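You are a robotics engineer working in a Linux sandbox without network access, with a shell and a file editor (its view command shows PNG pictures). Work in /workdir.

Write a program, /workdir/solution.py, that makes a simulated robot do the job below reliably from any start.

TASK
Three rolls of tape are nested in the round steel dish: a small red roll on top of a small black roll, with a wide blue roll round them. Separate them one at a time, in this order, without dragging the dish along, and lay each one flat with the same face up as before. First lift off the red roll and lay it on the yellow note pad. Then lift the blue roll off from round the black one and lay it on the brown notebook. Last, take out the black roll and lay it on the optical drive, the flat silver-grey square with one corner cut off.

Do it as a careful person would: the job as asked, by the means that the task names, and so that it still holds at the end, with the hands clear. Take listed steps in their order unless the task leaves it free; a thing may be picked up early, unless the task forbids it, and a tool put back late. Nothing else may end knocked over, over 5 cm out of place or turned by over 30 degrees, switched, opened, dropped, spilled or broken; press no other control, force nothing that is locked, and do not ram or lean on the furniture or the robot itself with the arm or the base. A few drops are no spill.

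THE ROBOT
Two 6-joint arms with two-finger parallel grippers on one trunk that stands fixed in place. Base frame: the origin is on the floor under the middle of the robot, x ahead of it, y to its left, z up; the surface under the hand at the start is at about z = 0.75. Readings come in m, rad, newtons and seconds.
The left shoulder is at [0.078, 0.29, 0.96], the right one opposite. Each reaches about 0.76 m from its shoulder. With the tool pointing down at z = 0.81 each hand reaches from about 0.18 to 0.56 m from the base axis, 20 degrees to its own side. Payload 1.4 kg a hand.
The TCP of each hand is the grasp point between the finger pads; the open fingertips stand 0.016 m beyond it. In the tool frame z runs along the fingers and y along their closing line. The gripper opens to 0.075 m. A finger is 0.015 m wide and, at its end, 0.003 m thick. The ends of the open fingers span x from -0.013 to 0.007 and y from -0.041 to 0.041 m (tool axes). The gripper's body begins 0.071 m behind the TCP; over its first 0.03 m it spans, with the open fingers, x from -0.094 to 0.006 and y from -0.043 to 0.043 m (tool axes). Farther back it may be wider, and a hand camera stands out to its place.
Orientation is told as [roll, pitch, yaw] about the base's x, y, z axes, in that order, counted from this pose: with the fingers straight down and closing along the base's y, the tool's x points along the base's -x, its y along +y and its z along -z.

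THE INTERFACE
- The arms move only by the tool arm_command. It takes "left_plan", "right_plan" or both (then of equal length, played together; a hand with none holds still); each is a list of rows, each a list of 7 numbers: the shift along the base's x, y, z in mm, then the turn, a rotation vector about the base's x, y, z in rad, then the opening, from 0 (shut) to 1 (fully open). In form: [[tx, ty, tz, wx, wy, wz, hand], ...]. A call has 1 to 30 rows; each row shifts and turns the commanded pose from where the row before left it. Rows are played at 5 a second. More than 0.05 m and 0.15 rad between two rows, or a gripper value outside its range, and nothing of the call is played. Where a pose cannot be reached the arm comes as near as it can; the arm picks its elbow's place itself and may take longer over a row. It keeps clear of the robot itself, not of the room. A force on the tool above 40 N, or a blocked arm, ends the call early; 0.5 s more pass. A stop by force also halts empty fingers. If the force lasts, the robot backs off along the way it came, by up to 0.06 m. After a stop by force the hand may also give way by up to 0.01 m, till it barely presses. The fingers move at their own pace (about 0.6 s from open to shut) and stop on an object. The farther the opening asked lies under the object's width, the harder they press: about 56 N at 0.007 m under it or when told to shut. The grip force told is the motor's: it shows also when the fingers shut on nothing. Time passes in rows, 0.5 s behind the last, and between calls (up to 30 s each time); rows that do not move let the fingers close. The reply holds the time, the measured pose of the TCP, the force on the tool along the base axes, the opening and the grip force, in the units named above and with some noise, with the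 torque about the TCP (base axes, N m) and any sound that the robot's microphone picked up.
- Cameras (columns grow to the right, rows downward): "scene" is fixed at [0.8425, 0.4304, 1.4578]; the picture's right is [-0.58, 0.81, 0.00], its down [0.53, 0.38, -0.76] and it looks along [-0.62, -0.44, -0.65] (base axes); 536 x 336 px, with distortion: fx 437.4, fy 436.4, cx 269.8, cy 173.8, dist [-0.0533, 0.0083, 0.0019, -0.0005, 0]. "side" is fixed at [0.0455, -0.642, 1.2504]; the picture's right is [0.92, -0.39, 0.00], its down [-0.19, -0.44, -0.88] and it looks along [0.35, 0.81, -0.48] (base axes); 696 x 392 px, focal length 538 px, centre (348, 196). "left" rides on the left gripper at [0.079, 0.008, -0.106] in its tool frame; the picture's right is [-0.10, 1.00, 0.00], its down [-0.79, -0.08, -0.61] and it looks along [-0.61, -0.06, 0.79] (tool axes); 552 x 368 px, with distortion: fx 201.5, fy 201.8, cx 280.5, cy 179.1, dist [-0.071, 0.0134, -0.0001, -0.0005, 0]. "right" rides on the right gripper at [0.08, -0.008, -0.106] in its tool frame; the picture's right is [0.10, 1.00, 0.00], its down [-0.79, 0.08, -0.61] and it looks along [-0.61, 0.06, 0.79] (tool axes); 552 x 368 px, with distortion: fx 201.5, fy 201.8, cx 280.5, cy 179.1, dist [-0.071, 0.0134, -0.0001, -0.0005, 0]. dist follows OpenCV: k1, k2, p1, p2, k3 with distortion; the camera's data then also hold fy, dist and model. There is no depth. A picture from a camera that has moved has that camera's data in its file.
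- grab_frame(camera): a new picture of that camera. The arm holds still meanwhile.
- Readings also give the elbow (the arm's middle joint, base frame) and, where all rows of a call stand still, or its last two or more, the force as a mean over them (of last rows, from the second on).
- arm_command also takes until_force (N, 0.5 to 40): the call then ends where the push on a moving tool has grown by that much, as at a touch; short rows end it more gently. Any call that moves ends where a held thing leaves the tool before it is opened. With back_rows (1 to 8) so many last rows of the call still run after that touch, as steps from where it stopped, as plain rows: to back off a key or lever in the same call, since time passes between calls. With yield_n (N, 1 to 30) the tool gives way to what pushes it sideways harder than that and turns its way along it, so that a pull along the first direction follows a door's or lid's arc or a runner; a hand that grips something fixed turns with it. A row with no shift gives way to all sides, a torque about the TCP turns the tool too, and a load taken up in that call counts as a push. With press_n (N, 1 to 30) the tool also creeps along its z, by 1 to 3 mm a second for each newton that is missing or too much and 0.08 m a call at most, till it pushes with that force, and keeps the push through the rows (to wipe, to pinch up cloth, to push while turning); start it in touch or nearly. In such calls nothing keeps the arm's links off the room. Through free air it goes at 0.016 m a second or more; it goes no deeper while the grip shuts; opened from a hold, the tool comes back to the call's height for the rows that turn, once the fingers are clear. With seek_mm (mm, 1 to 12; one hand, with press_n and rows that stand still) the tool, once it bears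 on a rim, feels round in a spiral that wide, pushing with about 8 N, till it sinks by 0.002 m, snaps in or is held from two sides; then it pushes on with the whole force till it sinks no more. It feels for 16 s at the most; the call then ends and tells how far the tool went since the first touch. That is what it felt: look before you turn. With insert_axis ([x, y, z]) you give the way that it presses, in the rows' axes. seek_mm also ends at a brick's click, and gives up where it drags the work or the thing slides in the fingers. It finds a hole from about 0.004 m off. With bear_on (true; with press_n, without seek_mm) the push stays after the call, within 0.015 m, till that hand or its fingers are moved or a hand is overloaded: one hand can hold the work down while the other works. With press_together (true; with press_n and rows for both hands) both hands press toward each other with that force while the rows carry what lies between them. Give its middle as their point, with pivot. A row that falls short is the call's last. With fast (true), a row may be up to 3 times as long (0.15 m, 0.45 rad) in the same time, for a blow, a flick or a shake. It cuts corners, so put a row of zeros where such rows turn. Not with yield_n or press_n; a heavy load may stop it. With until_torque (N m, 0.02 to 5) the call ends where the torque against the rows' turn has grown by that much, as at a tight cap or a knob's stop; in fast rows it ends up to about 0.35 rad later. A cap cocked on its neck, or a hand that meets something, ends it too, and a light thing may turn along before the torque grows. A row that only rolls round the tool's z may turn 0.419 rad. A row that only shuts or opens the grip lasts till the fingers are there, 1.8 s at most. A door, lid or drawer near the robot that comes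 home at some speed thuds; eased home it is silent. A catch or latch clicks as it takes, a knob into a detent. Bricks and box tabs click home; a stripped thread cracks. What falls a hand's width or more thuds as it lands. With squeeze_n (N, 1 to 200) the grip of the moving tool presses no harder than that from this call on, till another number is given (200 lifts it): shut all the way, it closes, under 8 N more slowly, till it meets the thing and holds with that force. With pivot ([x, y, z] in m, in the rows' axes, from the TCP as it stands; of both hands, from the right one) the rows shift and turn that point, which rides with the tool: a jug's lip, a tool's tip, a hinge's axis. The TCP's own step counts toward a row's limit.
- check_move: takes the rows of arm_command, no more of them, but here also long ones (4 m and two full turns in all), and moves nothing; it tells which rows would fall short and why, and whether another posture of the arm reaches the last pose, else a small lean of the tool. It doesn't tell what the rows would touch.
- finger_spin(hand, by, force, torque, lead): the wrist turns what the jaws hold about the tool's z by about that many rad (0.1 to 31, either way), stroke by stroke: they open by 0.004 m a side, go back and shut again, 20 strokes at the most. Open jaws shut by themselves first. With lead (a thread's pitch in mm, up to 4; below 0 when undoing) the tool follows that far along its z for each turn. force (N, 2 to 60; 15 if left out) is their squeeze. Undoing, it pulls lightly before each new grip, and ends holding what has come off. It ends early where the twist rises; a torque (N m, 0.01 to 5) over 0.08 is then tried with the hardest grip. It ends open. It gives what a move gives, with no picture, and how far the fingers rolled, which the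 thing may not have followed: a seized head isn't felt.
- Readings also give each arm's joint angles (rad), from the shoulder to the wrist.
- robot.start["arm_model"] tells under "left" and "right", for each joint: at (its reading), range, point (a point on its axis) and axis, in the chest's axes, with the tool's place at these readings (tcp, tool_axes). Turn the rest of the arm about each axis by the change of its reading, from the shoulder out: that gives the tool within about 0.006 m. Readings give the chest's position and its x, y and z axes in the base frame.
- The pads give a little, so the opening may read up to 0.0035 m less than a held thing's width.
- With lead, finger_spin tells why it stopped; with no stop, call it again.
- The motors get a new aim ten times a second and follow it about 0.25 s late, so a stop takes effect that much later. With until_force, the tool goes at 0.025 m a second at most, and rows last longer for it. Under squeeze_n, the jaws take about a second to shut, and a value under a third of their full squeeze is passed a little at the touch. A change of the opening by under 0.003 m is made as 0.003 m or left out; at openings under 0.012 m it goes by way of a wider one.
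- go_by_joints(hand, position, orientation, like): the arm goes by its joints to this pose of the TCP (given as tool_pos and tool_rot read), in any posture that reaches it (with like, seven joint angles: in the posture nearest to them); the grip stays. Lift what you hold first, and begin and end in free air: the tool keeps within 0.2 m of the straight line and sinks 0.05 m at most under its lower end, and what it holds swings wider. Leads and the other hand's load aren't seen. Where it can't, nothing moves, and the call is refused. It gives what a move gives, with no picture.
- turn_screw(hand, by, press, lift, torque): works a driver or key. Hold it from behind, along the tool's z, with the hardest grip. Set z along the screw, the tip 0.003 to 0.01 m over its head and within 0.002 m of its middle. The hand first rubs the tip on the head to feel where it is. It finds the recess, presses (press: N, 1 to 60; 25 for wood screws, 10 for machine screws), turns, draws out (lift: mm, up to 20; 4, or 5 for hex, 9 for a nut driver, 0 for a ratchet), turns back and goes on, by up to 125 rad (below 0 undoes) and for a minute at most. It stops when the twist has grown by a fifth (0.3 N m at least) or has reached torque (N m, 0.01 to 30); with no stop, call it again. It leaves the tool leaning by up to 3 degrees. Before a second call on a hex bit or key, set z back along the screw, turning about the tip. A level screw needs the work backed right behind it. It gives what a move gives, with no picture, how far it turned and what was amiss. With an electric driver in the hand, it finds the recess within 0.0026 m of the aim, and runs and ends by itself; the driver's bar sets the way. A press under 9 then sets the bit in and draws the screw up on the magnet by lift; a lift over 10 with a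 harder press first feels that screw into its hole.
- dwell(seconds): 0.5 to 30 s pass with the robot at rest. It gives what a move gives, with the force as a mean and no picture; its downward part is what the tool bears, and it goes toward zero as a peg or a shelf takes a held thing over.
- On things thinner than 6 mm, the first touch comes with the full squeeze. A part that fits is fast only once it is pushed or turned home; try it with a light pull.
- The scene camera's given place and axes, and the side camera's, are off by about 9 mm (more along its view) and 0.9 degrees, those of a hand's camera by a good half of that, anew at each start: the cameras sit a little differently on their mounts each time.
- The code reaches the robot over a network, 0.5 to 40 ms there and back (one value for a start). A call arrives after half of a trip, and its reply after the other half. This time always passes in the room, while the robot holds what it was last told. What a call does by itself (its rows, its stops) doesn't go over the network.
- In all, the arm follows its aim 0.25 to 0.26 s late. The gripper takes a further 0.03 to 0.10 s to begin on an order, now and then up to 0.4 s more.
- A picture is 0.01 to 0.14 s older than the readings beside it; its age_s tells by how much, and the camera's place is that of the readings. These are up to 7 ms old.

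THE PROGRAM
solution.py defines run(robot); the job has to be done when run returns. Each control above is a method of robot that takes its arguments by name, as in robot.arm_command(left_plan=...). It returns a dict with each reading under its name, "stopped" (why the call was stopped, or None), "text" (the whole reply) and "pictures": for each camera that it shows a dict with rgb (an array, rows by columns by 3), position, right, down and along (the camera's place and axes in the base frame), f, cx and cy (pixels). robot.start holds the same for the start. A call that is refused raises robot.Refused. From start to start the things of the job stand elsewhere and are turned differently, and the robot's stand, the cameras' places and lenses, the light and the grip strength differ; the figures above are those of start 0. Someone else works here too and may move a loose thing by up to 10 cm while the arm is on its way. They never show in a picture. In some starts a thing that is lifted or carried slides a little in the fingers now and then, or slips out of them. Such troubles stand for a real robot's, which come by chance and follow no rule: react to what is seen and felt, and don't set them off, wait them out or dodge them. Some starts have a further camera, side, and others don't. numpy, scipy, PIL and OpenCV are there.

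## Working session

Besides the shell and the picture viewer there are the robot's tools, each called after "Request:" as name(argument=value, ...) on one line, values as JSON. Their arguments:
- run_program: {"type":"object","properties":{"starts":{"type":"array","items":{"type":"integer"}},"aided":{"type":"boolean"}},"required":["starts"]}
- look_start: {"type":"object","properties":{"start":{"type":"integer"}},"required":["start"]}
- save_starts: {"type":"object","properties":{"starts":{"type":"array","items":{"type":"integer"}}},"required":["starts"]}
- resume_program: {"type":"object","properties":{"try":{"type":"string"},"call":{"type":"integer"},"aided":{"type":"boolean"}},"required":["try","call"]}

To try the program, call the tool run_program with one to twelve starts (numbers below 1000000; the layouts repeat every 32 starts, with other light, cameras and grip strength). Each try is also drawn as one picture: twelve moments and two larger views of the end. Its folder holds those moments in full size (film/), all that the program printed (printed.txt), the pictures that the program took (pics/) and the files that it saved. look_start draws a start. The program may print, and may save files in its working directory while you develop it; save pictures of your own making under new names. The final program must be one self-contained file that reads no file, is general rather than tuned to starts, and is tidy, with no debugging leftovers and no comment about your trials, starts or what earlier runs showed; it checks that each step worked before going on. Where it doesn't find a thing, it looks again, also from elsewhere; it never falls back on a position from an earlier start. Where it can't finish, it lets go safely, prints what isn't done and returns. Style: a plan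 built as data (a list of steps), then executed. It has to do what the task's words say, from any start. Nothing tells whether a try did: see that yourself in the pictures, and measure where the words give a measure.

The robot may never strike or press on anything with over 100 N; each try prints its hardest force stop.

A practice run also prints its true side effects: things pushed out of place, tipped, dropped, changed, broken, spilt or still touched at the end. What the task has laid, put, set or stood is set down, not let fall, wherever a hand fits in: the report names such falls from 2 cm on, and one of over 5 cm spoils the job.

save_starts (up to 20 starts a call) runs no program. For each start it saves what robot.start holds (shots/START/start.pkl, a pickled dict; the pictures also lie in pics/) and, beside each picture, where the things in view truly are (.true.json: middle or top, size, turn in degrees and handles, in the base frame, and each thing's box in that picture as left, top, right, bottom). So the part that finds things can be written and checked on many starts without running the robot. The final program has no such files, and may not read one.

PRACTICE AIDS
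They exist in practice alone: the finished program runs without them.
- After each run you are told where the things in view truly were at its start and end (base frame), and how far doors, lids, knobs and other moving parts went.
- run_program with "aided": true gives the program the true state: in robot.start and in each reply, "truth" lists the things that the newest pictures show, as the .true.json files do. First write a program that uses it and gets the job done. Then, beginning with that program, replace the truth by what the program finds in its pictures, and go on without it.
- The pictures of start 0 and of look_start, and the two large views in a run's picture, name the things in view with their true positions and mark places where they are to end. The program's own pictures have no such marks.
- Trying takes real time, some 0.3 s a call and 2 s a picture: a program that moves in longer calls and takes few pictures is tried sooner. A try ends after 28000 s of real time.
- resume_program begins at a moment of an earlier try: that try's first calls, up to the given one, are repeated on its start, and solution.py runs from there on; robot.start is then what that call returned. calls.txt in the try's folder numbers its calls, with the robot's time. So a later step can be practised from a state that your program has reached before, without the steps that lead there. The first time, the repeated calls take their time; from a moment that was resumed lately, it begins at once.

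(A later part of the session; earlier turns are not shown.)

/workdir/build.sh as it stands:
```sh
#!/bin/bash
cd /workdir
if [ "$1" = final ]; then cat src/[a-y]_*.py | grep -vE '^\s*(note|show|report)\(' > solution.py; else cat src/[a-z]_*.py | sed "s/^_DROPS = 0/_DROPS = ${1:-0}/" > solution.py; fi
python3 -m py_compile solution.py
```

Request:
run_program(starts=[400000,416001,432002,448003,464004,480005,496006,512007,528008,544009,560010])

```text
start 400000: the program ran to its end; ended at 204 s after 145 calls; force stops 0; side effects: none; picture: runs/035_start400000/film.png
truly, at the start (base frame, m): insulating tape middle [0.35, 0.048, 0.792], turned -90.0 degrees; sticky notes middle [0.426, -0.228, 0.755], turned -162.0 degrees; masking tape middle [0.35, 0.048, 0.776], turned -90.0 degrees; brown notebook middle [0.524, 0.039, 0.753], turned 156.0 degrees; insulating tape middle [0.35, 0.048, 0.773], turned -90.0 degrees; optical drive middle [0.337, 0.294, 0.756], turned -157.0 degrees; steel parts dish middle [0.35, 0.048, 0.771], turned -90.0 degrees; brown notebook cover middle [0.524, 0.039, 0.758], turned to -0.0 degrees (shut 0.0, open 180.0); usb charger middle [0.704, -0.038, 0.764], turned 124.0 degrees
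truly, at the end (base frame, m): insulating tape middle [0.426, -0.228, 0.769], turned -129.0 degrees; sticky notes middle [0.426, -0.228, 0.755], turned -162.0 degrees; masking tape middle [0.526, 0.04, 0.771], turned -62.0 degrees; brown notebook middle [0.524, 0.039, 0.753], turned 156.0 degrees; insulating tape middle [0.341, 0.292, 0.772], turned -50.0 degrees; optical drive middle [0.337, 0.294, 0.756], turned -156.0 degrees
truly, parts that move: brown notebook cover turns from 0 (shut) to 180 (open) degrees: -0 at the start, -0 to -0 on the way, -0 at the end; green notebook cover turns from 0 (shut) to 180 (open) degrees: -0 at the start, -0 to -0 on the way, -0 at the end

start 416001: the program ran to its end; ended at 279 s after 206 calls; force stops 0; side effects: none; picture: runs/035_start416001/film.png
truly, at the start (base frame, m): insulating tape middle [0.389, 0.01, 0.792], turned -90.0 degrees; sticky notes middle [0.438, -0.195, 0.755], turned 165.0 degrees; masking tape middle [0.389, 0.01, 0.776], turned -90.0 degrees; brown notebook middle [0.559, 0.01, 0.753], turned 0.0 degrees; insulating tape middle [0.389, 0.01, 0.773], turned -90.0 degrees; optical drive middle [0.381, 0.254, 0.756], turned -80.0 degrees; steel parts dish middle [0.389, 0.01, 0.771], turned -90.0 degrees; brown notebook cover middle [0.56, 0.01, 0.758], turned to -0.0 degrees (shut 0.0, open 180.0); green notebook cover middle [0.689, -0.286, 0.757], turned to -0.0 degrees (shut 0.0, open 180.0); green notebook middle [0.689, -0.285, 0.753], turned -94.0 degrees; usb charger middle [0.704, -0.038, 0.764], turned 124.0 degrees; white usb plug middle [0.742, -0.013, 0.764], turned 124.0 degrees
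truly, at the end (base frame, m): insulating tape middle [0.439, -0.192, 0.769], turned -118.0 degrees; sticky notes middle [0.438, -0.195, 0.755], turned 165.0 degrees; masking tape middle [0.558, 0.008, 0.771], turned -91.0 degrees; brown notebook middle [0.559, 0.01, 0.753], turned 0.0 degrees; insulating tape middle [0.384, 0.253, 0.772], turned -27.0 degrees; optical drive middle [0.381, 0.254, 0.756], turned -80.0 degrees
truly, parts that move: brown notebook cover turns from 0 (shut) to 180 (open) degrees: -0 at the start, -0 to -0 on the way, -0 at the end; green notebook cover turns from 0 (shut) to 180 (open) degrees: -0 at the start, -0 to -0 on the way, -0 at the end
Setback in 'lay the blue roll on the brown notebook': the left arm stopped: stopped in row 9 (left hand): the held thing left the tool; the commanded pose is now the measured one
Setback in 'lay the black roll on the optical drive': the left arm stopped: stopped in row 7 (left hand): the held thing left the tool; the commanded pose is now the measured one

start 432002: the program ran to its end; ended at 220 s after 148 calls; force stops 0; side effects: none; picture: runs/035_start432002/film.png
truly, at the start (base frame, m): insulating tape middle [0.4, -0.13, 0.792], turned -90.0 degrees; sticky notes middle [0.421, -0.301, 0.755], turned 36.0 degrees; masking tape middle [0.4, -0.13, 0.776], turned -90.0 degrees; brown notebook middle [0.6, -0.037, 0.753], turned 99.0 degrees; insulating tape middle [0.4, -0.13, 0.773], turned -90.0 degrees; optical drive middle [0.534, 0.122, 0.756], turned 105.0 degrees; steel parts dish middle [0.4, -0.13, 0.771], turned -90.0 degrees; brown notebook cover middle [0.6, -0.037, 0.758], turned to -0.0 degrees (shut 0.0, open 180.0)
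truly, at the end (base frame, m): insulating tape middle [0.425, -0.302, 0.769], turned -117.0 degrees; sticky notes middle [0.421, -0.301, 0.755], turned 36.0 degrees; masking tape middle [0.601, -0.039, 0.771], turned -103.0 degrees; brown notebook middle [0.6, -0.037, 0.753], turned 99.0 degrees; insulating tape middle [0.538, 0.123, 0.772], turned -57.0 degrees; optical drive middle [0.534, 0.122, 0.756], turned 105.0 degrees
truly, parts that move: brown notebook cover turns from 0 (shut) to 180 (open) degrees: -0 at the start, -0 to -0 on the way, -0 at the end; green notebook cover turns from 0 (shut) to 180 (open) degrees: -0 at the start, -0 to -0 on the way, -0 at the end; laptop lid turns from 0 (shut) to 130 (open) degrees: -0 at the start, -0 to -0 on the way, -0 at the end

start 448003: the program ran to its end; ended at 200 s after 143 calls; force stops 0; side effects: none; picture: runs/035_start448003/film.png
truly, at the start (base frame, m): insulating tape middle [0.35, 0.017, 0.792], turned -90.0 degrees; sticky notes middle [0.457, -0.177, 0.755], turned -47.0 degrees; masking tape middle [0.35, 0.017, 0.776], turned -90.0 degrees; brown notebook middle [0.543, 0.021, 0.753], turned -65.0 degrees; insulating tape middle [0.35, 0.017, 0.773], turned -90.0 degrees; optical drive middle [0.338, 0.213, 0.756], turned 103.0 degrees; steel parts dish middle [0.35, 0.017, 0.771], turned -90.0 degrees; brown notebook cover middle [0.543, 0.021, 0.758], turned to -0.0 degrees (shut 0.0, open 180.0); usb charger middle [0.704, -0.138, 0.764], turned 124.0 degrees; cross head screwdriver middle [0.717, 0.257, 0.758], turned -102.0 degrees
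truly, at the end (base frame, m): insulating tape middle [0.457, -0.178, 0.769], turned -120.0 degrees; sticky notes middle [0.457, -0.177, 0.755], turned -47.0 degrees; masking tape middle [0.542, 0.017, 0.771], turned -60.0 degrees; brown notebook middle [0.543, 0.021, 0.753], turned -65.0 degrees; insulating tape middle [0.339, 0.213, 0.772], turned -64.0 degrees; optical drive middle [0.338, 0.213, 0.756], turned 103.0 degrees
truly, parts that move: brown notebook cover turns from 0 (shut) to 180 (open) degrees: -0 at the start, -0 to -0 on the way, -0 at the end; green notebook cover turns from 0 (shut) to 180 (open) degrees: -0 at the start, -0 to -0 on the way, -0 at the end; battery lock slider slides from 0 (shut) to 6 (open) mm: 0 at the start, 0 to 0 on the way, 0 at the end; laptop lid turns from 0 (shut) to 130 (open) degrees: -0 at the start, -0 to -0 on the way, -0 at the end

start 464004: the program ran to its end; ended at 181 s after 140 calls; force stops 0; side effects: none; picture: runs/035_start464004/film.png
truly, at the start (base frame, m): insulating tape middle [0.4, -0.12, 0.792], turned -90.0 degrees; sticky notes middle [0.458, -0.352, 0.755], turned -140.0 degrees; masking tape middle [0.4, -0.12, 0.776], turned -90.0 degrees; brown notebook middle [0.6, -0.098, 0.753], turned 38.0 degrees; insulating tape middle [0.4, -0.12, 0.773], turned -90.0 degrees; optical drive middle [0.393, 0.073, 0.756], turned -176.0 degrees; steel parts dish middle [0.4, -0.12, 0.771], turned -90.0 degrees; brown notebook cover middle [0.6, -0.098, 0.758], turned to -0.0 degrees (shut 0.0, open 180.0)
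truly, at the end (base frame, m): insulating tape middle [0.46, -0.354, 0.769], turned -125.0 degrees; sticky notes middle [0.458, -0.352, 0.755], turned -140.0 degrees; masking tape middle [0.597, -0.099, 0.771], turned -74.0 degrees; brown notebook middle [0.6, -0.098, 0.753], turned 38.0 degrees; insulating tape middle [0.393, 0.075, 0.772], turned -69.0 degrees; optical drive middle [0.393, 0.073, 0.756], turned -176.0 degrees
truly, parts that move: brown notebook cover turns from 0 (shut) to 180 (open) degrees: -0 at the start, -0 to -0 on the way, -0 at the end; green notebook cover turns from 0 (shut) to 180 (open) degrees: -0 at the start, -0 to -0 on the way, -0 at the end

start 480005: the program ran to its end; ended at 198 s after 141 calls; force stops 0; side effects: none; picture: runs/035_start480005/film.png
truly, at the start (base frame, m): insulating tape middle [0.35, -0.131, 0.792], turned -90.0 degrees; sticky notes middle [0.47, -0.397, 0.755], turned 6.0 degrees; masking tape middle [0.35, -0.131, 0.776], turned -90.0 degrees; brown notebook middle [0.537, -0.112, 0.753], turned 160.0 degrees; insulating tape middle [0.35, -0.131, 0.773], turned -90.0 degrees; optical drive middle [0.538, 0.1, 0.756], turned 50.0 degrees; steel parts dish middle [0.35, -0.131, 0.771], turned -90.0 degrees; brown notebook cover middle [0.537, -0.112, 0.758], turned to -0.0 degrees (shut 0.0, open 180.0)
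truly, at the end (base frame, m): insulating tape middle [0.471, -0.399, 0.769], turned -134.0 degrees; sticky notes middle [0.47, -0.397, 0.755], turned 6.0 degrees; masking tape middle [0.537, -0.113, 0.771], turned -100.0 degrees; brown notebook middle [0.537, -0.112, 0.753], turned 160.0 degrees; insulating tape middle [0.539, 0.102, 0.772], turned -57.0 degrees; optical drive middle [0.538, 0.1, 0.756], turned 50.0 degrees
truly, parts that move: brown notebook cover turns from 0 (shut) to 180 (open) degrees: -0 at the start, -0 to -0 on the way, -0 at the end; green notebook cover turns from 0 (shut) to 180 (open) degrees: -0 at the start, -0 to -0 on the way, -0 at the end

start 496006: the program ran to its end; ended at 173 s after 137 calls; force stops 0; side effects: none; picture: runs/035_start496006/film.png
truly, at the start (base frame, m): insulating tape middle [0.35, -0.116, 0.792], turned -90.0 degrees; sticky notes middle [0.448, -0.308, 0.755], turned 142.0 degrees; masking tape middle [0.35, -0.116, 0.776], turned -90.0 degrees; brown notebook middle [0.507, -0.096, 0.753], turned 172.0 degrees; insulating tape middle [0.35, -0.116, 0.773], turned -90.0 degrees; optical drive middle [0.314, 0.107, 0.756], turned -2.0 degrees; steel parts dish middle [0.35, -0.116, 0.771], turned -90.0 degrees; brown notebook cover middle [0.506, -0.096, 0.758], turned to -0.0 degrees (shut 0.0, open 180.0); green notebook cover middle [0.689, -0.286, 0.757], turned to -0.0 degrees (shut 0.0, open 180.0); green notebook middle [0.689, -0.285, 0.753], turned -94.0 degrees
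truly, at the end (base frame, m): insulating tape middle [0.451, -0.309, 0.769], turned -124.0 degrees; sticky notes middle [0.448, -0.308, 0.755], turned 142.0 degrees; masking tape middle [0.508, -0.094, 0.771], turned -98.0 degrees; brown notebook middle [0.507, -0.096, 0.753], turned 172.0 degrees; insulating tape middle [0.317, 0.112, 0.772], turned -64.0 degrees; optical drive middle [0.314, 0.107, 0.756], turned -2.0 degrees
truly, parts that move: brown notebook cover turns from 0 (shut) to 180 (open) degrees: -0 at the start, -0 to -0 on the way, -0 at the end; green notebook cover turns from 0 (shut) to 180 (open) degrees: -0 at the start, -0 to -0 on the way, -0 at the end; speaker volume knob turns from 0 (shut) to 270 (open) degrees: 0 at the start, 0 to 0 on the way, 0 at the end

start 512007: the program ran to its end; ended at 214 s after 148 calls; force stops 0; side effects: none; picture: runs/035_start512007/film.png
truly, at the start (base frame, m): insulating tape middle [0.4, -0.146, 0.792], turned -90.0 degrees; sticky notes middle [0.486, -0.329, 0.755], turned 133.0 degrees; masking tape middle [0.4, -0.146, 0.776], turned -90.0 degrees; brown notebook middle [0.544, -0.151, 0.753], turned -4.0 degrees; insulating tape middle [0.4, -0.146, 0.773], turned -90.0 degrees; optical drive middle [0.589, 0.062, 0.756], turned 100.0 degrees; steel parts dish middle [0.4, -0.146, 0.771], turned -90.0 degrees; brown notebook cover middle [0.544, -0.151, 0.758], turned to -0.0 degrees (shut 0.0, open 180.0)
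truly, at the end (base frame, m): insulating tape middle [0.487, -0.33, 0.769], turned -119.0 degrees; sticky notes middle [0.486, -0.329, 0.755], turned 133.0 degrees; masking tape middle [0.543, -0.151, 0.771], turned -91.0 degrees; brown notebook middle [0.544, -0.151, 0.753], turned -4.0 degrees; insulating tape middle [0.592, 0.063, 0.772], turned -63.0 degrees; optical drive middle [0.589, 0.062, 0.756], turned 100.0 degrees
truly, parts that move: brown notebook cover turns from 0 (shut) to 180 (open) degrees: -0 at the start, -0 to -0 on the way, -0 at the end; green notebook cover turns from 0 (shut) to 180 (open) degrees: -0 at the start, -0 to -0 on the way, -0 at the end

start 528008: the program ran to its end; ended at 229 s after 156 calls; force stops 0; side effects: none; picture: runs/035_start528008/film.png
truly, at the start (base frame, m): insulating tape middle [0.47, -0.04, 0.792], turned -90.0 degrees; sticky notes middle [0.407, -0.195, 0.755], turned 91.0 degrees; masking tape middle [0.47, -0.04, 0.776], turned -90.0 degrees; brown notebook middle [0.64, -0.04, 0.753], turned 0.0 degrees; insulating tape middle [0.47, -0.04, 0.773], turned -90.0 degrees; optical drive middle [0.481, 0.262, 0.756], turned -154.0 degrees; steel parts dish middle [0.47, -0.04, 0.771], turned -90.0 degrees; brown notebook cover middle [0.64, -0.04, 0.758], turned to -0.0 degrees (shut 0.0, open 180.0)
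truly, at the end (base frame, m): insulating tape middle [0.408, -0.194, 0.769], turned -105.0 degrees; sticky notes middle [0.407, -0.195, 0.755], turned 91.0 degrees; masking tape middle [0.64, -0.041, 0.771], turned -59.0 degrees; brown notebook middle [0.64, -0.04, 0.753], turned 0.0 degrees; insulating tape middle [0.484, 0.261, 0.772], turned -56.0 degrees; optical drive middle [0.481, 0.262, 0.756], turned -154.0 degrees
truly, parts that move: brown notebook cover turns from 0 (shut) to 180 (open) degrees: -0 at the start, -0 to -0 on the way, -0 at the end; green notebook cover turns from 0 (shut) to 180 (open) degrees: -0 at the start, -0 to -0 on the way, -0 at the end; laptop lid turns from 0 (shut) to 130 (open) degrees: -0 at the start, -0 to -0 on the way, -0 at the end; battery lock slider slides from 0 (shut) to 6 (open) mm: 0 at the start, 0 to 0 on the way, 0 at the end

start 544009: the program ran to its end; ended at 200 s after 142 calls; force stops 0; side effects: none; picture: runs/035_start544009/film.png
truly, at the start (base frame, m): insulating tape middle [0.45, -0.054, 0.792], turned -90.0 degrees; sticky notes middle [0.516, -0.244, 0.755], turned -99.0 degrees; masking tape middle [0.45, -0.054, 0.776], turned -90.0 degrees; brown notebook middle [0.642, -0.169, 0.753], turned 16.0 degrees; insulating tape middle [0.45, -0.054, 0.773], turned -90.0 degrees; optical drive middle [0.474, 0.16, 0.756], turned 20.0 degrees; steel parts dish middle [0.45, -0.054, 0.771], turned -90.0 degrees; brown notebook cover middle [0.642, -0.169, 0.758], turned to -0.0 degrees (shut 0.0, open 180.0)
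truly, at the end (base frame, m): insulating tape middle [0.518, -0.245, 0.769], turned -116.0 degrees; sticky notes middle [0.516, -0.244, 0.755], turned -99.0 degrees; masking tape middle [0.641, -0.171, 0.771], turned -122.0 degrees; brown notebook middle [0.642, -0.169, 0.753], turned 16.0 degrees; insulating tape middle [0.477, 0.158, 0.772], turned -64.0 degrees; optical drive middle [0.474, 0.16, 0.756], turned 20.0 degrees
truly, parts that move: brown notebook cover turns from 0 (shut) to 180 (open) degrees: -0 at the start, -0 to -0 on the way, -0 at the end; green notebook cover turns from 0 (shut) to 180 (open) degrees: -0 at the start, -0 to -0 on the way, -0 at the end; memory clip on the battery side slides from 0 (shut) to 4 (open) mm: 0 at the start, 0 to 0 on the way, 0 at the end

start 560010: the program ran to its end; ended at 205 s after 141 calls; force stops 0; side effects: none; picture: runs/035_start560010/film.png
truly, at the start (base frame, m): insulating tape middle [0.4, -0.004, 0.792], turned -90.0 degrees; sticky notes middle [0.515, -0.274, 0.755], turned 53.0 degrees; masking tape middle [0.4, -0.004, 0.776], turned -90.0 degrees; brown notebook middle [0.587, -0.045, 0.753], turned 91.0 degrees; insulating tape middle [0.4, -0.004, 0.773], turned -90.0 degrees; optical drive middle [0.381, 0.232, 0.756], turned -141.0 degrees; steel parts dish middle [0.4, -0.004, 0.771], turned -90.0 degrees; brown notebook cover middle [0.587, -0.045, 0.758], turned to -0.0 degrees (shut 0.0, open 180.0); green notebook cover middle [0.739, -0.336, 0.757], turned to -0.0 degrees (shut 0.0, open 180.0); green notebook middle [0.739, -0.335, 0.753], turned -94.0 degrees; usb charger middle [0.754, -0.088, 0.764], turned 124.0 degrees
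truly, at the end (base frame, m): insulating tape middle [0.519, -0.27, 0.769], turned -129.0 degrees; sticky notes middle [0.515, -0.274, 0.755], turned 53.0 degrees; masking tape middle [0.587, -0.043, 0.771], turned -110.0 degrees; brown notebook middle [0.587, -0.045, 0.753], turned 91.0 degrees; insulating tape middle [0.386, 0.228, 0.772], turned -61.0 degrees; optical drive middle [0.381, 0.232, 0.756], turned -141.0 degrees
truly, parts that move: brown notebook cover turns from 0 (shut) to 180 (open) degrees: -0 at the start, -0 to -0 on the way, -0 at the end; green notebook cover turns from 0 (shut) to 180 (open) degrees: -0 at the start, -0 to -0 on the way, -0 at the end
```

Request:
run_program(starts=[576011,592012,608013,624014,640015,656016,672017,688018,704019,720020,736021])

```text
start 576011: the program ran to its end; ended at 217 s after 148 calls; force stops 0; side effects: none; picture: runs/036_start576011/film.png
truly, at the start (base frame, m): insulating tape middle [0.4, -0.04, 0.792], turned -90.0 degrees; sticky notes middle [0.398, -0.305, 0.755], turned 18.0 degrees; masking tape middle [0.4, -0.04, 0.776], turned -90.0 degrees; brown notebook middle [0.585, -0.011, 0.753], turned 125.0 degrees; insulating tape middle [0.4, -0.04, 0.773], turned -90.0 degrees; optical drive middle [0.384, 0.239, 0.756], turned -79.0 degrees; steel parts dish middle [0.4, -0.04, 0.771], turned -90.0 degrees; brown notebook cover middle [0.585, -0.011, 0.758], turned to -0.0 degrees (shut 0.0, open 180.0)
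truly, at the end (base frame, m): insulating tape middle [0.401, -0.304, 0.769], turned -128.0 degrees; sticky notes middle [0.398, -0.305, 0.755], turned 19.0 degrees; masking tape middle [0.586, -0.011, 0.771], turned -117.0 degrees; brown notebook middle [0.585, -0.011, 0.753], turned 125.0 degrees; insulating tape middle [0.388, 0.237, 0.772], turned -55.0 degrees; optical drive middle [0.384, 0.239, 0.756], turned -79.0 degrees
truly, parts that move: brown notebook cover turns from 0 (shut) to 180 (open) degrees: -0 at the start, -0 to -0 on the way, -0 at the end; green notebook cover turns from 0 (shut) to 180 (open) degrees: -0 at the start, -0 to -0 on the way, -0 at the end; laptop lid turns from 0 (shut) to 130 (open) degrees: -0 at the start, -0 to -0 on the way, -0 at the end; battery lock slider slides from 0 (shut) to 6 (open) mm: 0 at the start, 0 to 0 on the way, 0 at the end

start 592012: the program ran to its end; ended at 634 s after 484 calls; force stops 0; side effects: masking tape is still touched; picture: runs/036_start592012/film.png
truly, at the start (base frame, m): insulating tape middle [0.511, -0.09, 0.792], turned -90.0 degrees; sticky notes middle [0.483, -0.318, 0.755], turned 80.0 degrees; masking tape middle [0.511, -0.09, 0.776], turned -90.0 degrees; brown notebook middle [0.681, -0.09, 0.753], turned 0.0 degrees; insulating tape middle [0.511, -0.09, 0.773], turned -90.0 degrees; optical drive middle [0.643, 0.116, 0.756], turned 36.0 degrees; steel parts dish middle [0.511, -0.09, 0.771], turned -90.0 degrees; brown notebook cover middle [0.681, -0.09, 0.758], turned to -0.0 degrees (shut 0.0, open 180.0)
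truly, at the end (base frame, m): insulating tape middle [0.484, -0.319, 0.769], turned -118.0 degrees; sticky notes middle [0.483, -0.318, 0.755], turned 80.0 degrees; masking tape middle [0.474, 0.192, 0.769], turned -115.0 degrees; brown notebook middle [0.677, -0.091, 0.753], turned 0.0 degrees; insulating tape middle [0.506, -0.091, 0.773], turned -91.0 degrees; optical drive middle [0.643, 0.116, 0.756], turned 36.0 degrees; steel parts dish middle [0.511, -0.09, 0.771], turned -90.0 degrees; brown notebook cover middle [0.677, -0.091, 0.758], turned to -0.0 degrees (shut 0.0, open 180.0); cross head screwdriver middle [0.817, 0.257, 0.758], turned -102.0 degrees; crumpled tissue middle [0.867, 0.164, 0.76]; blue memory module middle [0.771, 0.486, 0.775], turned -91.0 degrees; usb charger middle [0.804, -0.138, 0.764], turned 124.0 degrees; laptop lid middle [0.776, 0.494, 0.754], turned to -0.0 degrees (shut 0.0, open 130.0); white usb plug middle [0.842, -0.113, 0.764], turned 124.0 degrees; laptop middle [0.777, 0.494, 0.771], turned -91.0 degrees
truly, parts that move: brown notebook cover turns from 0 (shut) to 180 (open) degrees: -0 at the start, -0 to -0 on the way, -0 at the end; green notebook cover turns from 0 (shut) to 180 (open) degrees: -0 at the start, -0 to -0 on the way, -0 at the end; laptop lid turns from 0 (shut) to 130 (open) degrees: -0 at the start, -0 to -0 on the way, -0 at the end
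Setback in 'lay the blue roll on the brown notebook': the right arm stopped: stopped in row 11 (right hand): the held thing left the tool; the commanded pose is now the measured one
Setback in 'lay the blue roll on the brown notebook': the blue roll did not come down on its place
Setback in 'lay the blue roll on the brown notebook': the blue roll did not come down on its place
Setback in 'lay the blue roll on the brown notebook': the blue roll did not come down on its place
Setback in 'lay the blue roll on the brown notebook': the blue roll did not come down on its place
Setback in 'lay the blue roll on the brown notebook': the blue roll did not come down on its place
Setback in 'lay the blue roll on the brown notebook': the blue roll did not come down on its place
Setback in 'lay the blue roll on the brown notebook': the blue roll did not come down on its place
Setback in 'lay the blue roll on the brown notebook': the blue roll did not come down on its place
Setback in 'lay the blue roll on the brown notebook': the blue roll did not come down on its place
Setback in 'let go and draw the hands clear': the blue roll did not come down on its place
Setback in 'let go and draw the hands clear': the blue roll did not come down on its place
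Setback in 'let go and draw the hands clear': the blue roll did not come down on its place
Setback in 'let go and draw the hands clear': the blue roll did not come down on its place
Setback in 'let go and draw the hands clear': the blue roll did not come down on its place
Setback in 'let go and draw the hands clear': the blue roll did not come down on its place
Setback in 'let go and draw the hands clear': the blue roll did not come down on its place
Setback in 'let go and draw the hands clear': the blue roll did not come down on its place
Setback in 'let go and draw the hands clear': the blue roll did not come down on its place
Setback in 'let go and draw the hands clear': the blue roll did not come down on its place
Not done: lay the blue roll on the brown notebook
Not done: lay the black roll on the optical drive
Not done: see that the blue roll still lies on the notebook
Not done: see that the red roll still lies on the note pad
Not done: let go and draw the hands clear

start 608013: the program ran to its end; ended at 217 s after 150 calls; force stops 0; side effects: none; picture: runs/036_start608013/film.png
truly, at the start (base frame, m): insulating tape middle [0.45, -0.144, 0.792], turned -90.0 degrees; sticky notes middle [0.447, -0.376, 0.755], turned -123.0 degrees; masking tape middle [0.45, -0.144, 0.776], turned -90.0 degrees; brown notebook middle [0.649, -0.126, 0.753], turned -128.0 degrees; insulating tape middle [0.45, -0.144, 0.773], turned -90.0 degrees; optical drive middle [0.553, 0.148, 0.756], turned -63.0 degrees; steel parts dish middle [0.45, -0.144, 0.771], turned -90.0 degrees; brown notebook cover middle [0.649, -0.127, 0.758], turned to -0.0 degrees (shut 0.0, open 180.0)
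truly, at the end (base frame, m): insulating tape middle [0.447, -0.377, 0.769], turned -124.0 degrees; sticky notes middle [0.447, -0.376, 0.755], turned -123.0 degrees; masking tape middle [0.643, -0.128, 0.771], turned -123.0 degrees; brown notebook middle [0.649, -0.126, 0.753], turned -128.0 degrees; insulating tape middle [0.559, 0.15, 0.772], turned -58.0 degrees; optical drive middle [0.553, 0.148, 0.756], turned -63.0 degrees
truly, parts that move: brown notebook cover turns from 0 (shut) to 180 (open) degrees: -0 at the start, -0 to -0 on the way, -0 at the end; green notebook cover turns from 0 (shut) to 180 (open) degrees: -0 at the start, -0 to -0 on the way, -0 at the end

start 624014: the program ran to its end; ended at 205 s after 144 calls; force stops 0; side effects: none; picture: runs/036_start624014/film.png
truly, at the start (base frame, m): insulating tape middle [0.4, -0.082, 0.792], turned -90.0 degrees; sticky notes middle [0.45, -0.226, 0.755], turned -49.0 degrees; masking tape middle [0.4, -0.082, 0.776], turned -90.0 degrees; brown notebook middle [0.595, -0.112, 0.753], turned 89.0 degrees; insulating tape middle [0.4, -0.082, 0.773], turned -90.0 degrees; optical drive middle [0.561, 0.086, 0.756], turned -4.0 degrees; steel parts dish middle [0.4, -0.082, 0.771], turned -90.0 degrees; brown notebook cover middle [0.595, -0.112, 0.758], turned to -0.0 degrees (shut 0.0, open 180.0)
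truly, at the end (base frame, m): insulating tape middle [0.451, -0.225, 0.769], turned -112.0 degrees; sticky notes middle [0.45, -0.226, 0.755], turned -49.0 degrees; masking tape middle [0.596, -0.113, 0.771], turned -134.0 degrees; brown notebook middle [0.595, -0.112, 0.753], turned 89.0 degrees; insulating tape middle [0.561, 0.085, 0.772], turned -65.0 degrees; optical drive middle [0.561, 0.086, 0.756], turned -4.0 degrees
truly, parts that move: brown notebook cover turns from 0 (shut) to 180 (open) degrees: -0 at the start, -0 to -0 on the way, -0 at the end; green notebook cover turns from 0 (shut) to 180 (open) degrees: -0 at the start, -0 to -0 on the way, -0 at the end

start 640015: the program ran to its end; ended at 191 s after 132 calls; force stops 0; side effects: none; picture: runs/036_start640015/film.png
truly, at the start (base frame, m): insulating tape middle [0.4, -0.006, 0.792], turned -90.0 degrees; sticky notes middle [0.521, -0.221, 0.755], turned 97.0 degrees; masking tape middle [0.4, -0.006, 0.776], turned -90.0 degrees; brown notebook middle [0.581, -0.047, 0.753], turned -129.0 degrees; insulating tape middle [0.4, -0.006, 0.773], turned -90.0 degrees; optical drive middle [0.439, 0.218, 0.756], turned -95.0 degrees; steel parts dish middle [0.4, -0.006, 0.771], turned -90.0 degrees; brown notebook cover middle [0.581, -0.048, 0.758], turned to -0.0 degrees (shut 0.0, open 180.0)
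truly, at the end (base frame, m): insulating tape middle [0.526, -0.221, 0.769], turned -122.0 degrees; sticky notes middle [0.521, -0.221, 0.755], turned 97.0 degrees; masking tape middle [0.582, -0.049, 0.771], turned -103.0 degrees; brown notebook middle [0.581, -0.047, 0.753], turned -129.0 degrees; insulating tape middle [0.442, 0.218, 0.772], turned -58.0 degrees; optical drive middle [0.439, 0.218, 0.756], turned -95.0 degrees
truly, parts that move: brown notebook cover turns from 0 (shut) to 180 (open) degrees: -0 at the start, -0 to -0 on the way, -0 at the end; green notebook cover turns from 0 (shut) to 180 (open) degrees: -0 at the start, -0 to -0 on the way, -0 at the end; laptop lid turns from 0 (shut) to 130 (open) degrees: -0 at the start, -0 to -0 on the way, -0 at the end

start 656016: the program ran to its end; ended at 209 s after 148 calls; force stops 0; side effects: none; picture: runs/036_start656016/film.png
truly, at the start (base frame, m): insulating tape middle [0.393, 0.01, 0.792], turned -90.0 degrees; sticky notes middle [0.52, -0.265, 0.755], turned 160.0 degrees; masking tape middle [0.393, 0.01, 0.776], turned -90.0 degrees; brown notebook middle [0.533, 0.003, 0.753], turned 179.0 degrees; insulating tape middle [0.393, 0.01, 0.773], turned -90.0 degrees; optical drive middle [0.527, 0.268, 0.756], turned 133.0 degrees; steel parts dish middle [0.393, 0.01, 0.771], turned -90.0 degrees; brown notebook cover middle [0.533, 0.003, 0.758], turned to -0.0 degrees (shut 0.0, open 180.0)
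truly, at the end (base frame, m): insulating tape middle [0.52, -0.265, 0.769], turned -129.0 degrees; sticky notes middle [0.52, -0.265, 0.755], turned 160.0 degrees; masking tape middle [0.531, 0.003, 0.771], turned -33.0 degrees; brown notebook middle [0.533, 0.003, 0.753], turned 179.0 degrees; insulating tape middle [0.528, 0.269, 0.772], turned -51.0 degrees; optical drive middle [0.527, 0.268, 0.756], turned 133.0 degrees
truly, parts that move: brown notebook cover turns from 0 (shut) to 180 (open) degrees: -0 at the start, -0 to -0 on the way, -0 at the end; green notebook cover turns from 0 (shut) to 180 (open) degrees: -0 at the start, -0 to -0 on the way, -0 at the end; laptop lid turns from 0 (shut) to 130 (open) degrees: -0 at the start, -0 to -0 on the way, -0 at the end; memory clip on the battery side slides from 0 (shut) to 4 (open) mm: 0 at the start, 0 to 0 on the way, 0 at the end

start 672017: the program ran to its end; ended at 166 s after 131 calls; force stops 0; side effects: none; picture: runs/036_start672017/film.png
truly, at the start (base frame, m): insulating tape middle [0.4, -0.262, 0.792], turned -90.0 degrees; sticky notes middle [0.463, -0.517, 0.755], turned -99.0 degrees; masking tape middle [0.4, -0.262, 0.776], turned -90.0 degrees; brown notebook middle [0.548, -0.282, 0.753], turned 5.0 degrees; insulating tape middle [0.4, -0.262, 0.773], turned -90.0 degrees; optical drive middle [0.539, -0.093, 0.756], turned -9.0 degrees; steel parts dish middle [0.4, -0.262, 0.771], turned -90.0 degrees; brown notebook cover middle [0.548, -0.282, 0.758], turned to -0.0 degrees (shut 0.0, open 180.0)
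truly, at the end (base frame, m): insulating tape middle [0.462, -0.517, 0.769], turned -124.0 degrees; sticky notes middle [0.463, -0.517, 0.755], turned -99.0 degrees; masking tape middle [0.546, -0.283, 0.771], turned -92.0 degrees; brown notebook middle [0.548, -0.282, 0.753], turned 5.0 degrees; insulating tape middle [0.541, -0.091, 0.772], turned -72.0 degrees; optical drive middle [0.539, -0.093, 0.756], turned -9.0 degrees
truly, parts that move: brown notebook cover turns from 0 (shut) to 180 (open) degrees: -0 at the start, -0 to -0 on the way, -0 at the end; green notebook cover turns from 0 (shut) to 180 (open) degrees: -0 at the start, -0 to -0 on the way, -0 at the end

start 688018: the program ran to its end; ended at 228 s after 168 calls; force stops 0; side effects: none; picture: runs/036_start688018/film.png
truly, at the start (base frame, m): insulating tape middle [0.45, -0.163, 0.792], turned -90.0 degrees; sticky notes middle [0.535, -0.358, 0.755], turned 136.0 degrees; masking tape middle [0.45, -0.163, 0.776], turned -90.0 degrees; brown notebook middle [0.64, -0.058, 0.753], turned 113.0 degrees; insulating tape middle [0.45, -0.163, 0.773], turned -90.0 degrees; optical drive middle [0.452, 0.02, 0.756], turned -163.0 degrees; steel parts dish middle [0.45, -0.163, 0.771], turned -90.0 degrees; brown notebook cover middle [0.64, -0.058, 0.758], turned to -0.0 degrees (shut 0.0, open 180.0)
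truly, at the end (base frame, m): insulating tape middle [0.54, -0.356, 0.769], turned -115.0 degrees; sticky notes middle [0.535, -0.358, 0.755], turned 136.0 degrees; masking tape middle [0.628, -0.062, 0.771], turned -53.0 degrees; brown notebook middle [0.64, -0.058, 0.753], turned 113.0 degrees; insulating tape middle [0.454, 0.021, 0.772], turned -71.0 degrees; optical drive middle [0.452, 0.02, 0.756], turned -163.0 degrees
truly, parts that move: brown notebook cover turns from 0 (shut) to 180 (open) degrees: -0 at the start, -0 to -0 on the way, -0 at the end; green notebook cover turns from 0 (shut) to 180 (open) degrees: -0 at the start, -0 to -0 on the way, -0 at the end; speaker volume knob turns from 0 (shut) to 270 (open) degrees: 0 at the start, 0 to 0 on the way, 0 at the end
Setback in 'lay the blue roll on the brown notebook': the right arm stopped: stopped in row 4 (right hand): the held thing left the tool; the commanded pose is now the measured one

start 704019: the program ran to its end; ended at 213 s after 145 calls; force stops 0; side effects: none; picture: runs/036_start704019/film.png
truly, at the start (base frame, m): insulating tape middle [0.35, -0.121, 0.792], turned -90.0 degrees; sticky notes middle [0.356, -0.43, 0.755], turned 92.0 degrees; masking tape middle [0.35, -0.121, 0.776], turned -90.0 degrees; brown notebook middle [0.55, -0.086, 0.753], turned -97.0 degrees; insulating tape middle [0.35, -0.121, 0.773], turned -90.0 degrees; optical drive middle [0.534, 0.134, 0.756], turned 72.0 degrees; steel parts dish middle [0.35, -0.121, 0.771], turned -90.0 degrees; brown notebook cover middle [0.55, -0.086, 0.758], turned to -0.0 degrees (shut 0.0, open 180.0)
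truly, at the end (base frame, m): insulating tape middle [0.358, -0.432, 0.769], turned -147.0 degrees; sticky notes middle [0.356, -0.43, 0.755], turned 92.0 degrees; masking tape middle [0.547, -0.088, 0.771], turned -84.0 degrees; brown notebook middle [0.55, -0.086, 0.753], turned -97.0 degrees; insulating tape middle [0.537, 0.136, 0.772], turned -54.0 degrees; optical drive middle [0.534, 0.134, 0.756], turned 72.0 degrees
truly, parts that move: brown notebook cover turns from 0 (shut) to 180 (open) degrees: -0 at the start, -0 to -0 on the way, -0 at the end; green notebook cover turns from 0 (shut) to 180 (open) degrees: -0 at the start, -0 to -0 on the way, -0 at the end

start 720020: the program ran to its end; ended at 190 s after 152 calls; force stops 0; side effects: none; picture: runs/036_start720020/film.png
truly, at the start (base frame, m): insulating tape middle [0.4, -0.209, 0.792], turned -90.0 degrees; sticky notes middle [0.554, -0.4, 0.755], turned -140.0 degrees; masking tape middle [0.4, -0.209, 0.776], turned -90.0 degrees; brown notebook middle [0.557, -0.239, 0.753], turned 161.0 degrees; insulating tape middle [0.4, -0.209, 0.773], turned -90.0 degrees; optical drive middle [0.482, 0.002, 0.756], turned 150.0 degrees; steel parts dish middle [0.4, -0.209, 0.771], turned -90.0 degrees; brown notebook cover middle [0.556, -0.239, 0.758], turned to -0.0 degrees (shut 0.0, open 180.0)
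truly, at the end (base frame, m): insulating tape middle [0.56, -0.403, 0.769], turned -118.0 degrees; sticky notes middle [0.554, -0.4, 0.755], turned -140.0 degrees; masking tape middle [0.557, -0.242, 0.771], turned -99.0 degrees; brown notebook middle [0.557, -0.239, 0.753], turned 161.0 degrees; insulating tape middle [0.484, 0.004, 0.772], turned -69.0 degrees; optical drive middle [0.482, 0.002, 0.756], turned 150.0 degrees
truly, parts that move: brown notebook cover turns from 0 (shut) to 180 (open) degrees: -0 at the start, -0 to -0 on the way, -0 at the end; green notebook cover turns from 0 (shut) to 180 (open) degrees: -0 at the start, -0 to -0 on the way, -0 at the end; test button slides from 0 (shut) to 2 (open) mm: -0 at the start, -0 to -0 on the way, -0 at the end

start 736021: the program ran to its end; ended at 426 s after 274 calls; force stops 0; side effects: none; picture: runs/036_start736021/film.png
truly, at the start (base frame, m): insulating tape middle [0.45, 0.182, 0.792], turned -90.0 degrees; sticky notes middle [0.444, -0.057, 0.755], turned -178.0 degrees; masking tape middle [0.45, 0.182, 0.776], turned -90.0 degrees; brown notebook middle [0.611, 0.241, 0.753], turned -173.0 degrees; insulating tape middle [0.45, 0.182, 0.773], turned -90.0 degrees; optical drive middle [0.455, 0.481, 0.756], turned 17.0 degrees; steel parts dish middle [0.45, 0.182, 0.771], turned -90.0 degrees; brown notebook cover middle [0.611, 0.241, 0.758], turned to -0.0 degrees (shut 0.0, open 180.0)
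truly, at the end (base frame, m): insulating tape middle [0.445, -0.058, 0.769], turned -146.0 degrees; sticky notes middle [0.444, -0.057, 0.755], turned -178.0 degrees; masking tape middle [0.613, 0.241, 0.771], turned -81.0 degrees; brown notebook middle [0.611, 0.241, 0.753], turned -173.0 degrees; insulating tape middle [0.457, 0.481, 0.772], turned -49.0 degrees; optical drive middle [0.455, 0.481, 0.756], turned 17.0 degrees
truly, parts that move: brown notebook cover turns from 0 (shut) to 180 (open) degrees: -0 at the start, -0 to -0 on the way, -0 at the end; laptop lid turns from 0 (shut) to 130 (open) degrees: -0 at the start, -0 to -0 on the way, -0 at the end; battery lock slider slides from 0 (shut) to 6 (open) mm: 0 at the start, 0 to 0 on the way, 0 at the end; green notebook cover turns from 0 (shut) to 180 (open) degrees: -0 at the start, -0 to -0 on the way, -0 at the end; memory clip on the battery side slides from 0 (shut) to 4 (open) mm: 0 at the start, 0 to 0 on the way, 0 at the end; memory clip on the disk side slides from 0 (shut) to 4 (open) mm: 0 at the start, 0 to 0 on the way, 0 at the end
Setback in 'lay the red roll on the yellow note pad': the red roll is not where it was
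```

View /workdir/runs/035_start416001/film.png

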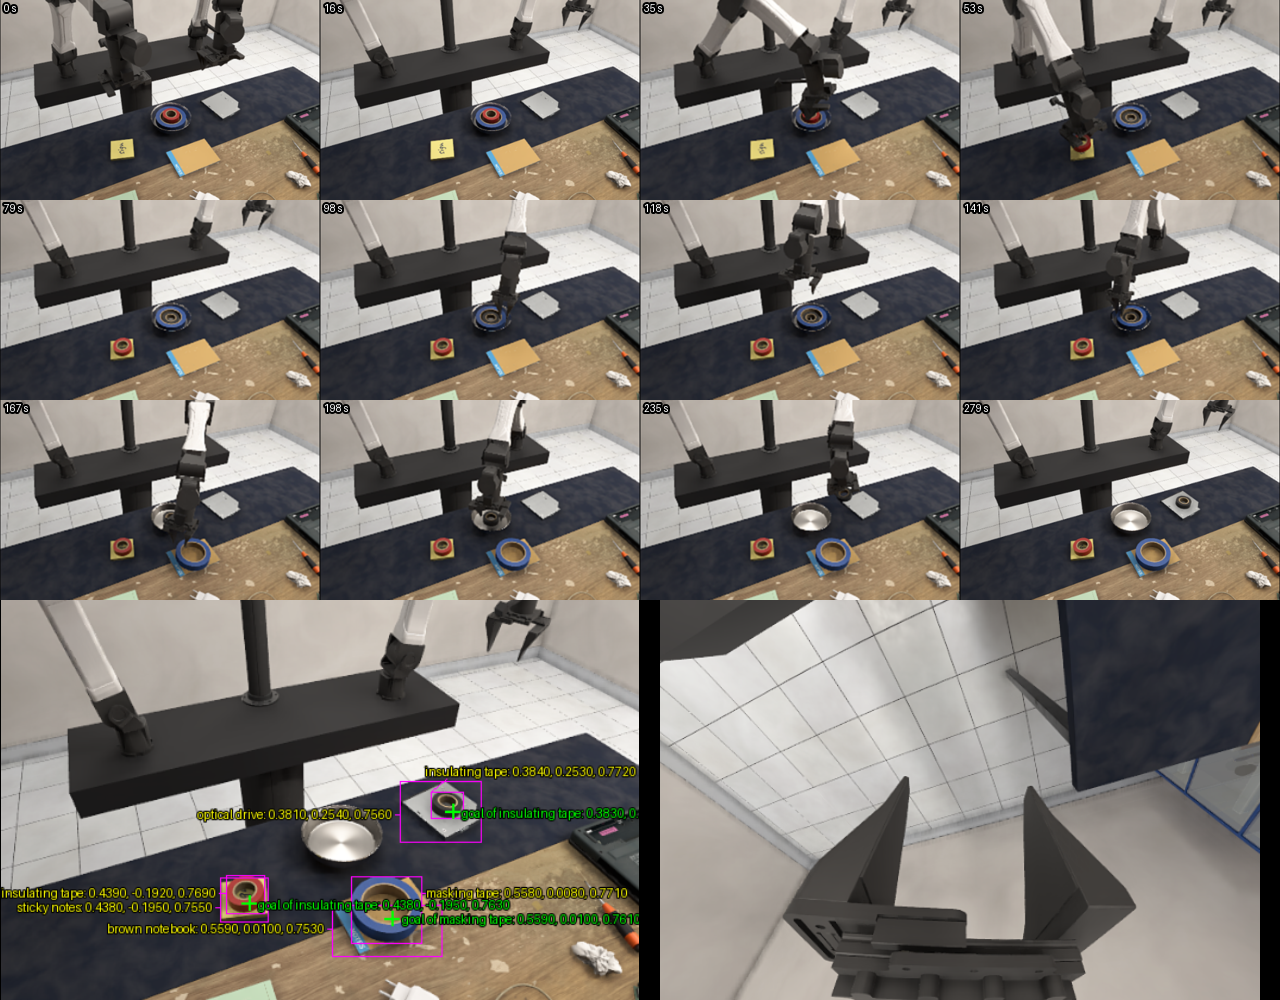

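View /workdir/runs/036_start592012/film.png

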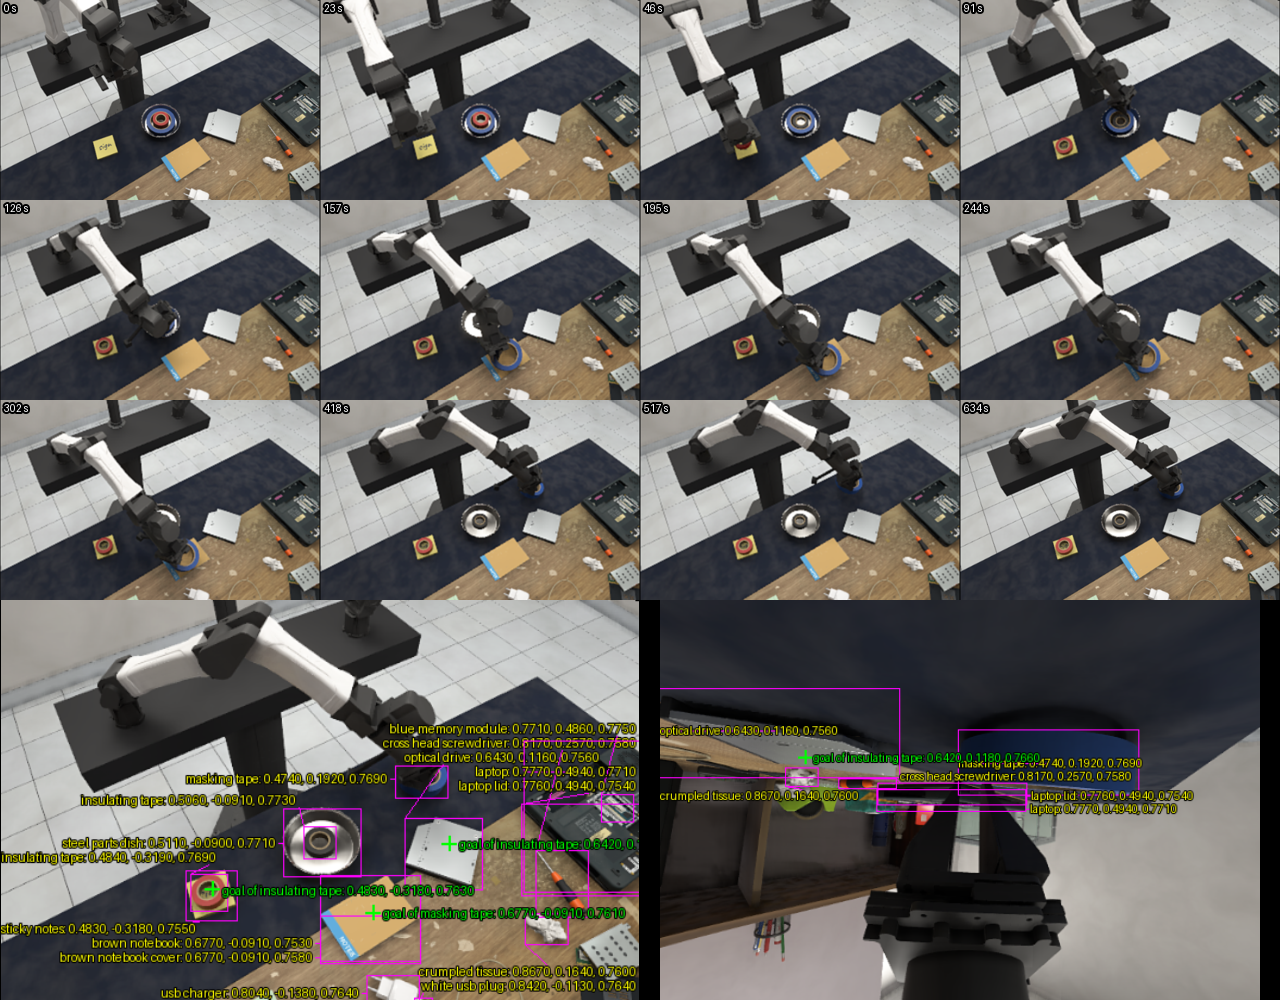

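View /workdir/runs/036_start736021/film.png

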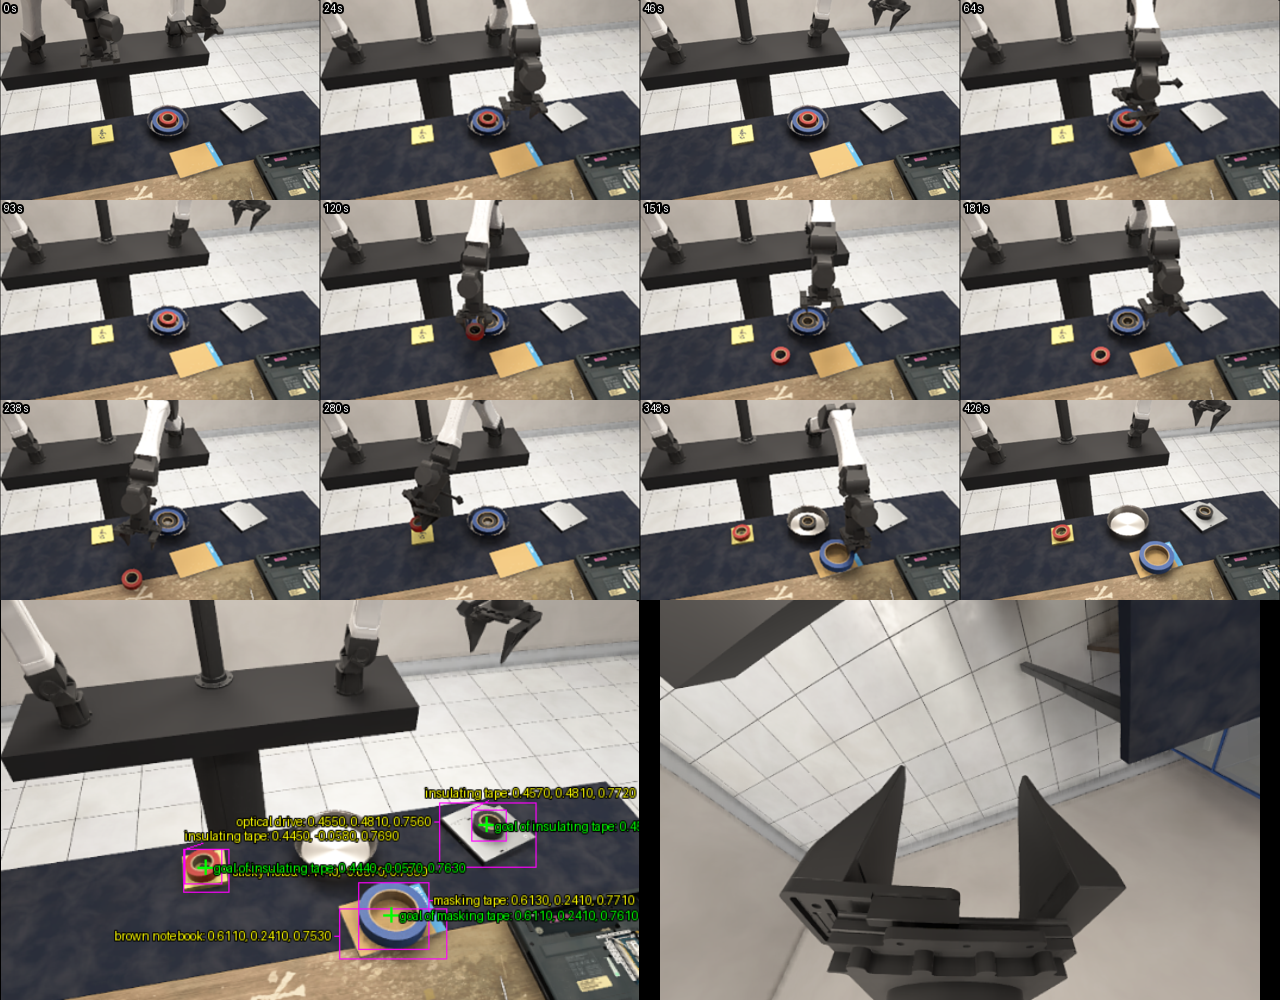

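```bash
cd /workdir && cp solution.py solution_035.py && ./build.sh && cat src/h_job.py | grep -n 'note(\|show(\|report('
```

```text
71:        show(view, roll, match)
80:        note("held", inverse(self.held)[:3, 3] * 1000, np.degrees(np.arcsin(inverse(self.held)[[0, 2], [2, 1]])), self.hand.width)
171:            note("miss", miss * 1000)
180:            note("down", miss * 1000)
196:        note("shut", hand.width)
222:        note("seat", offset[:3, 3] * 1000, cost)
229:        note("aside", seat[:3, 3].round(3).tolist())
250:        note("touch", miss * 1000)
289:            note("on", roll.name, (inverse(self.world.poses[support]) @ self.world.poses[roll])[:3, 3] * 1000)
334:            note("SETBACK", setback)
```

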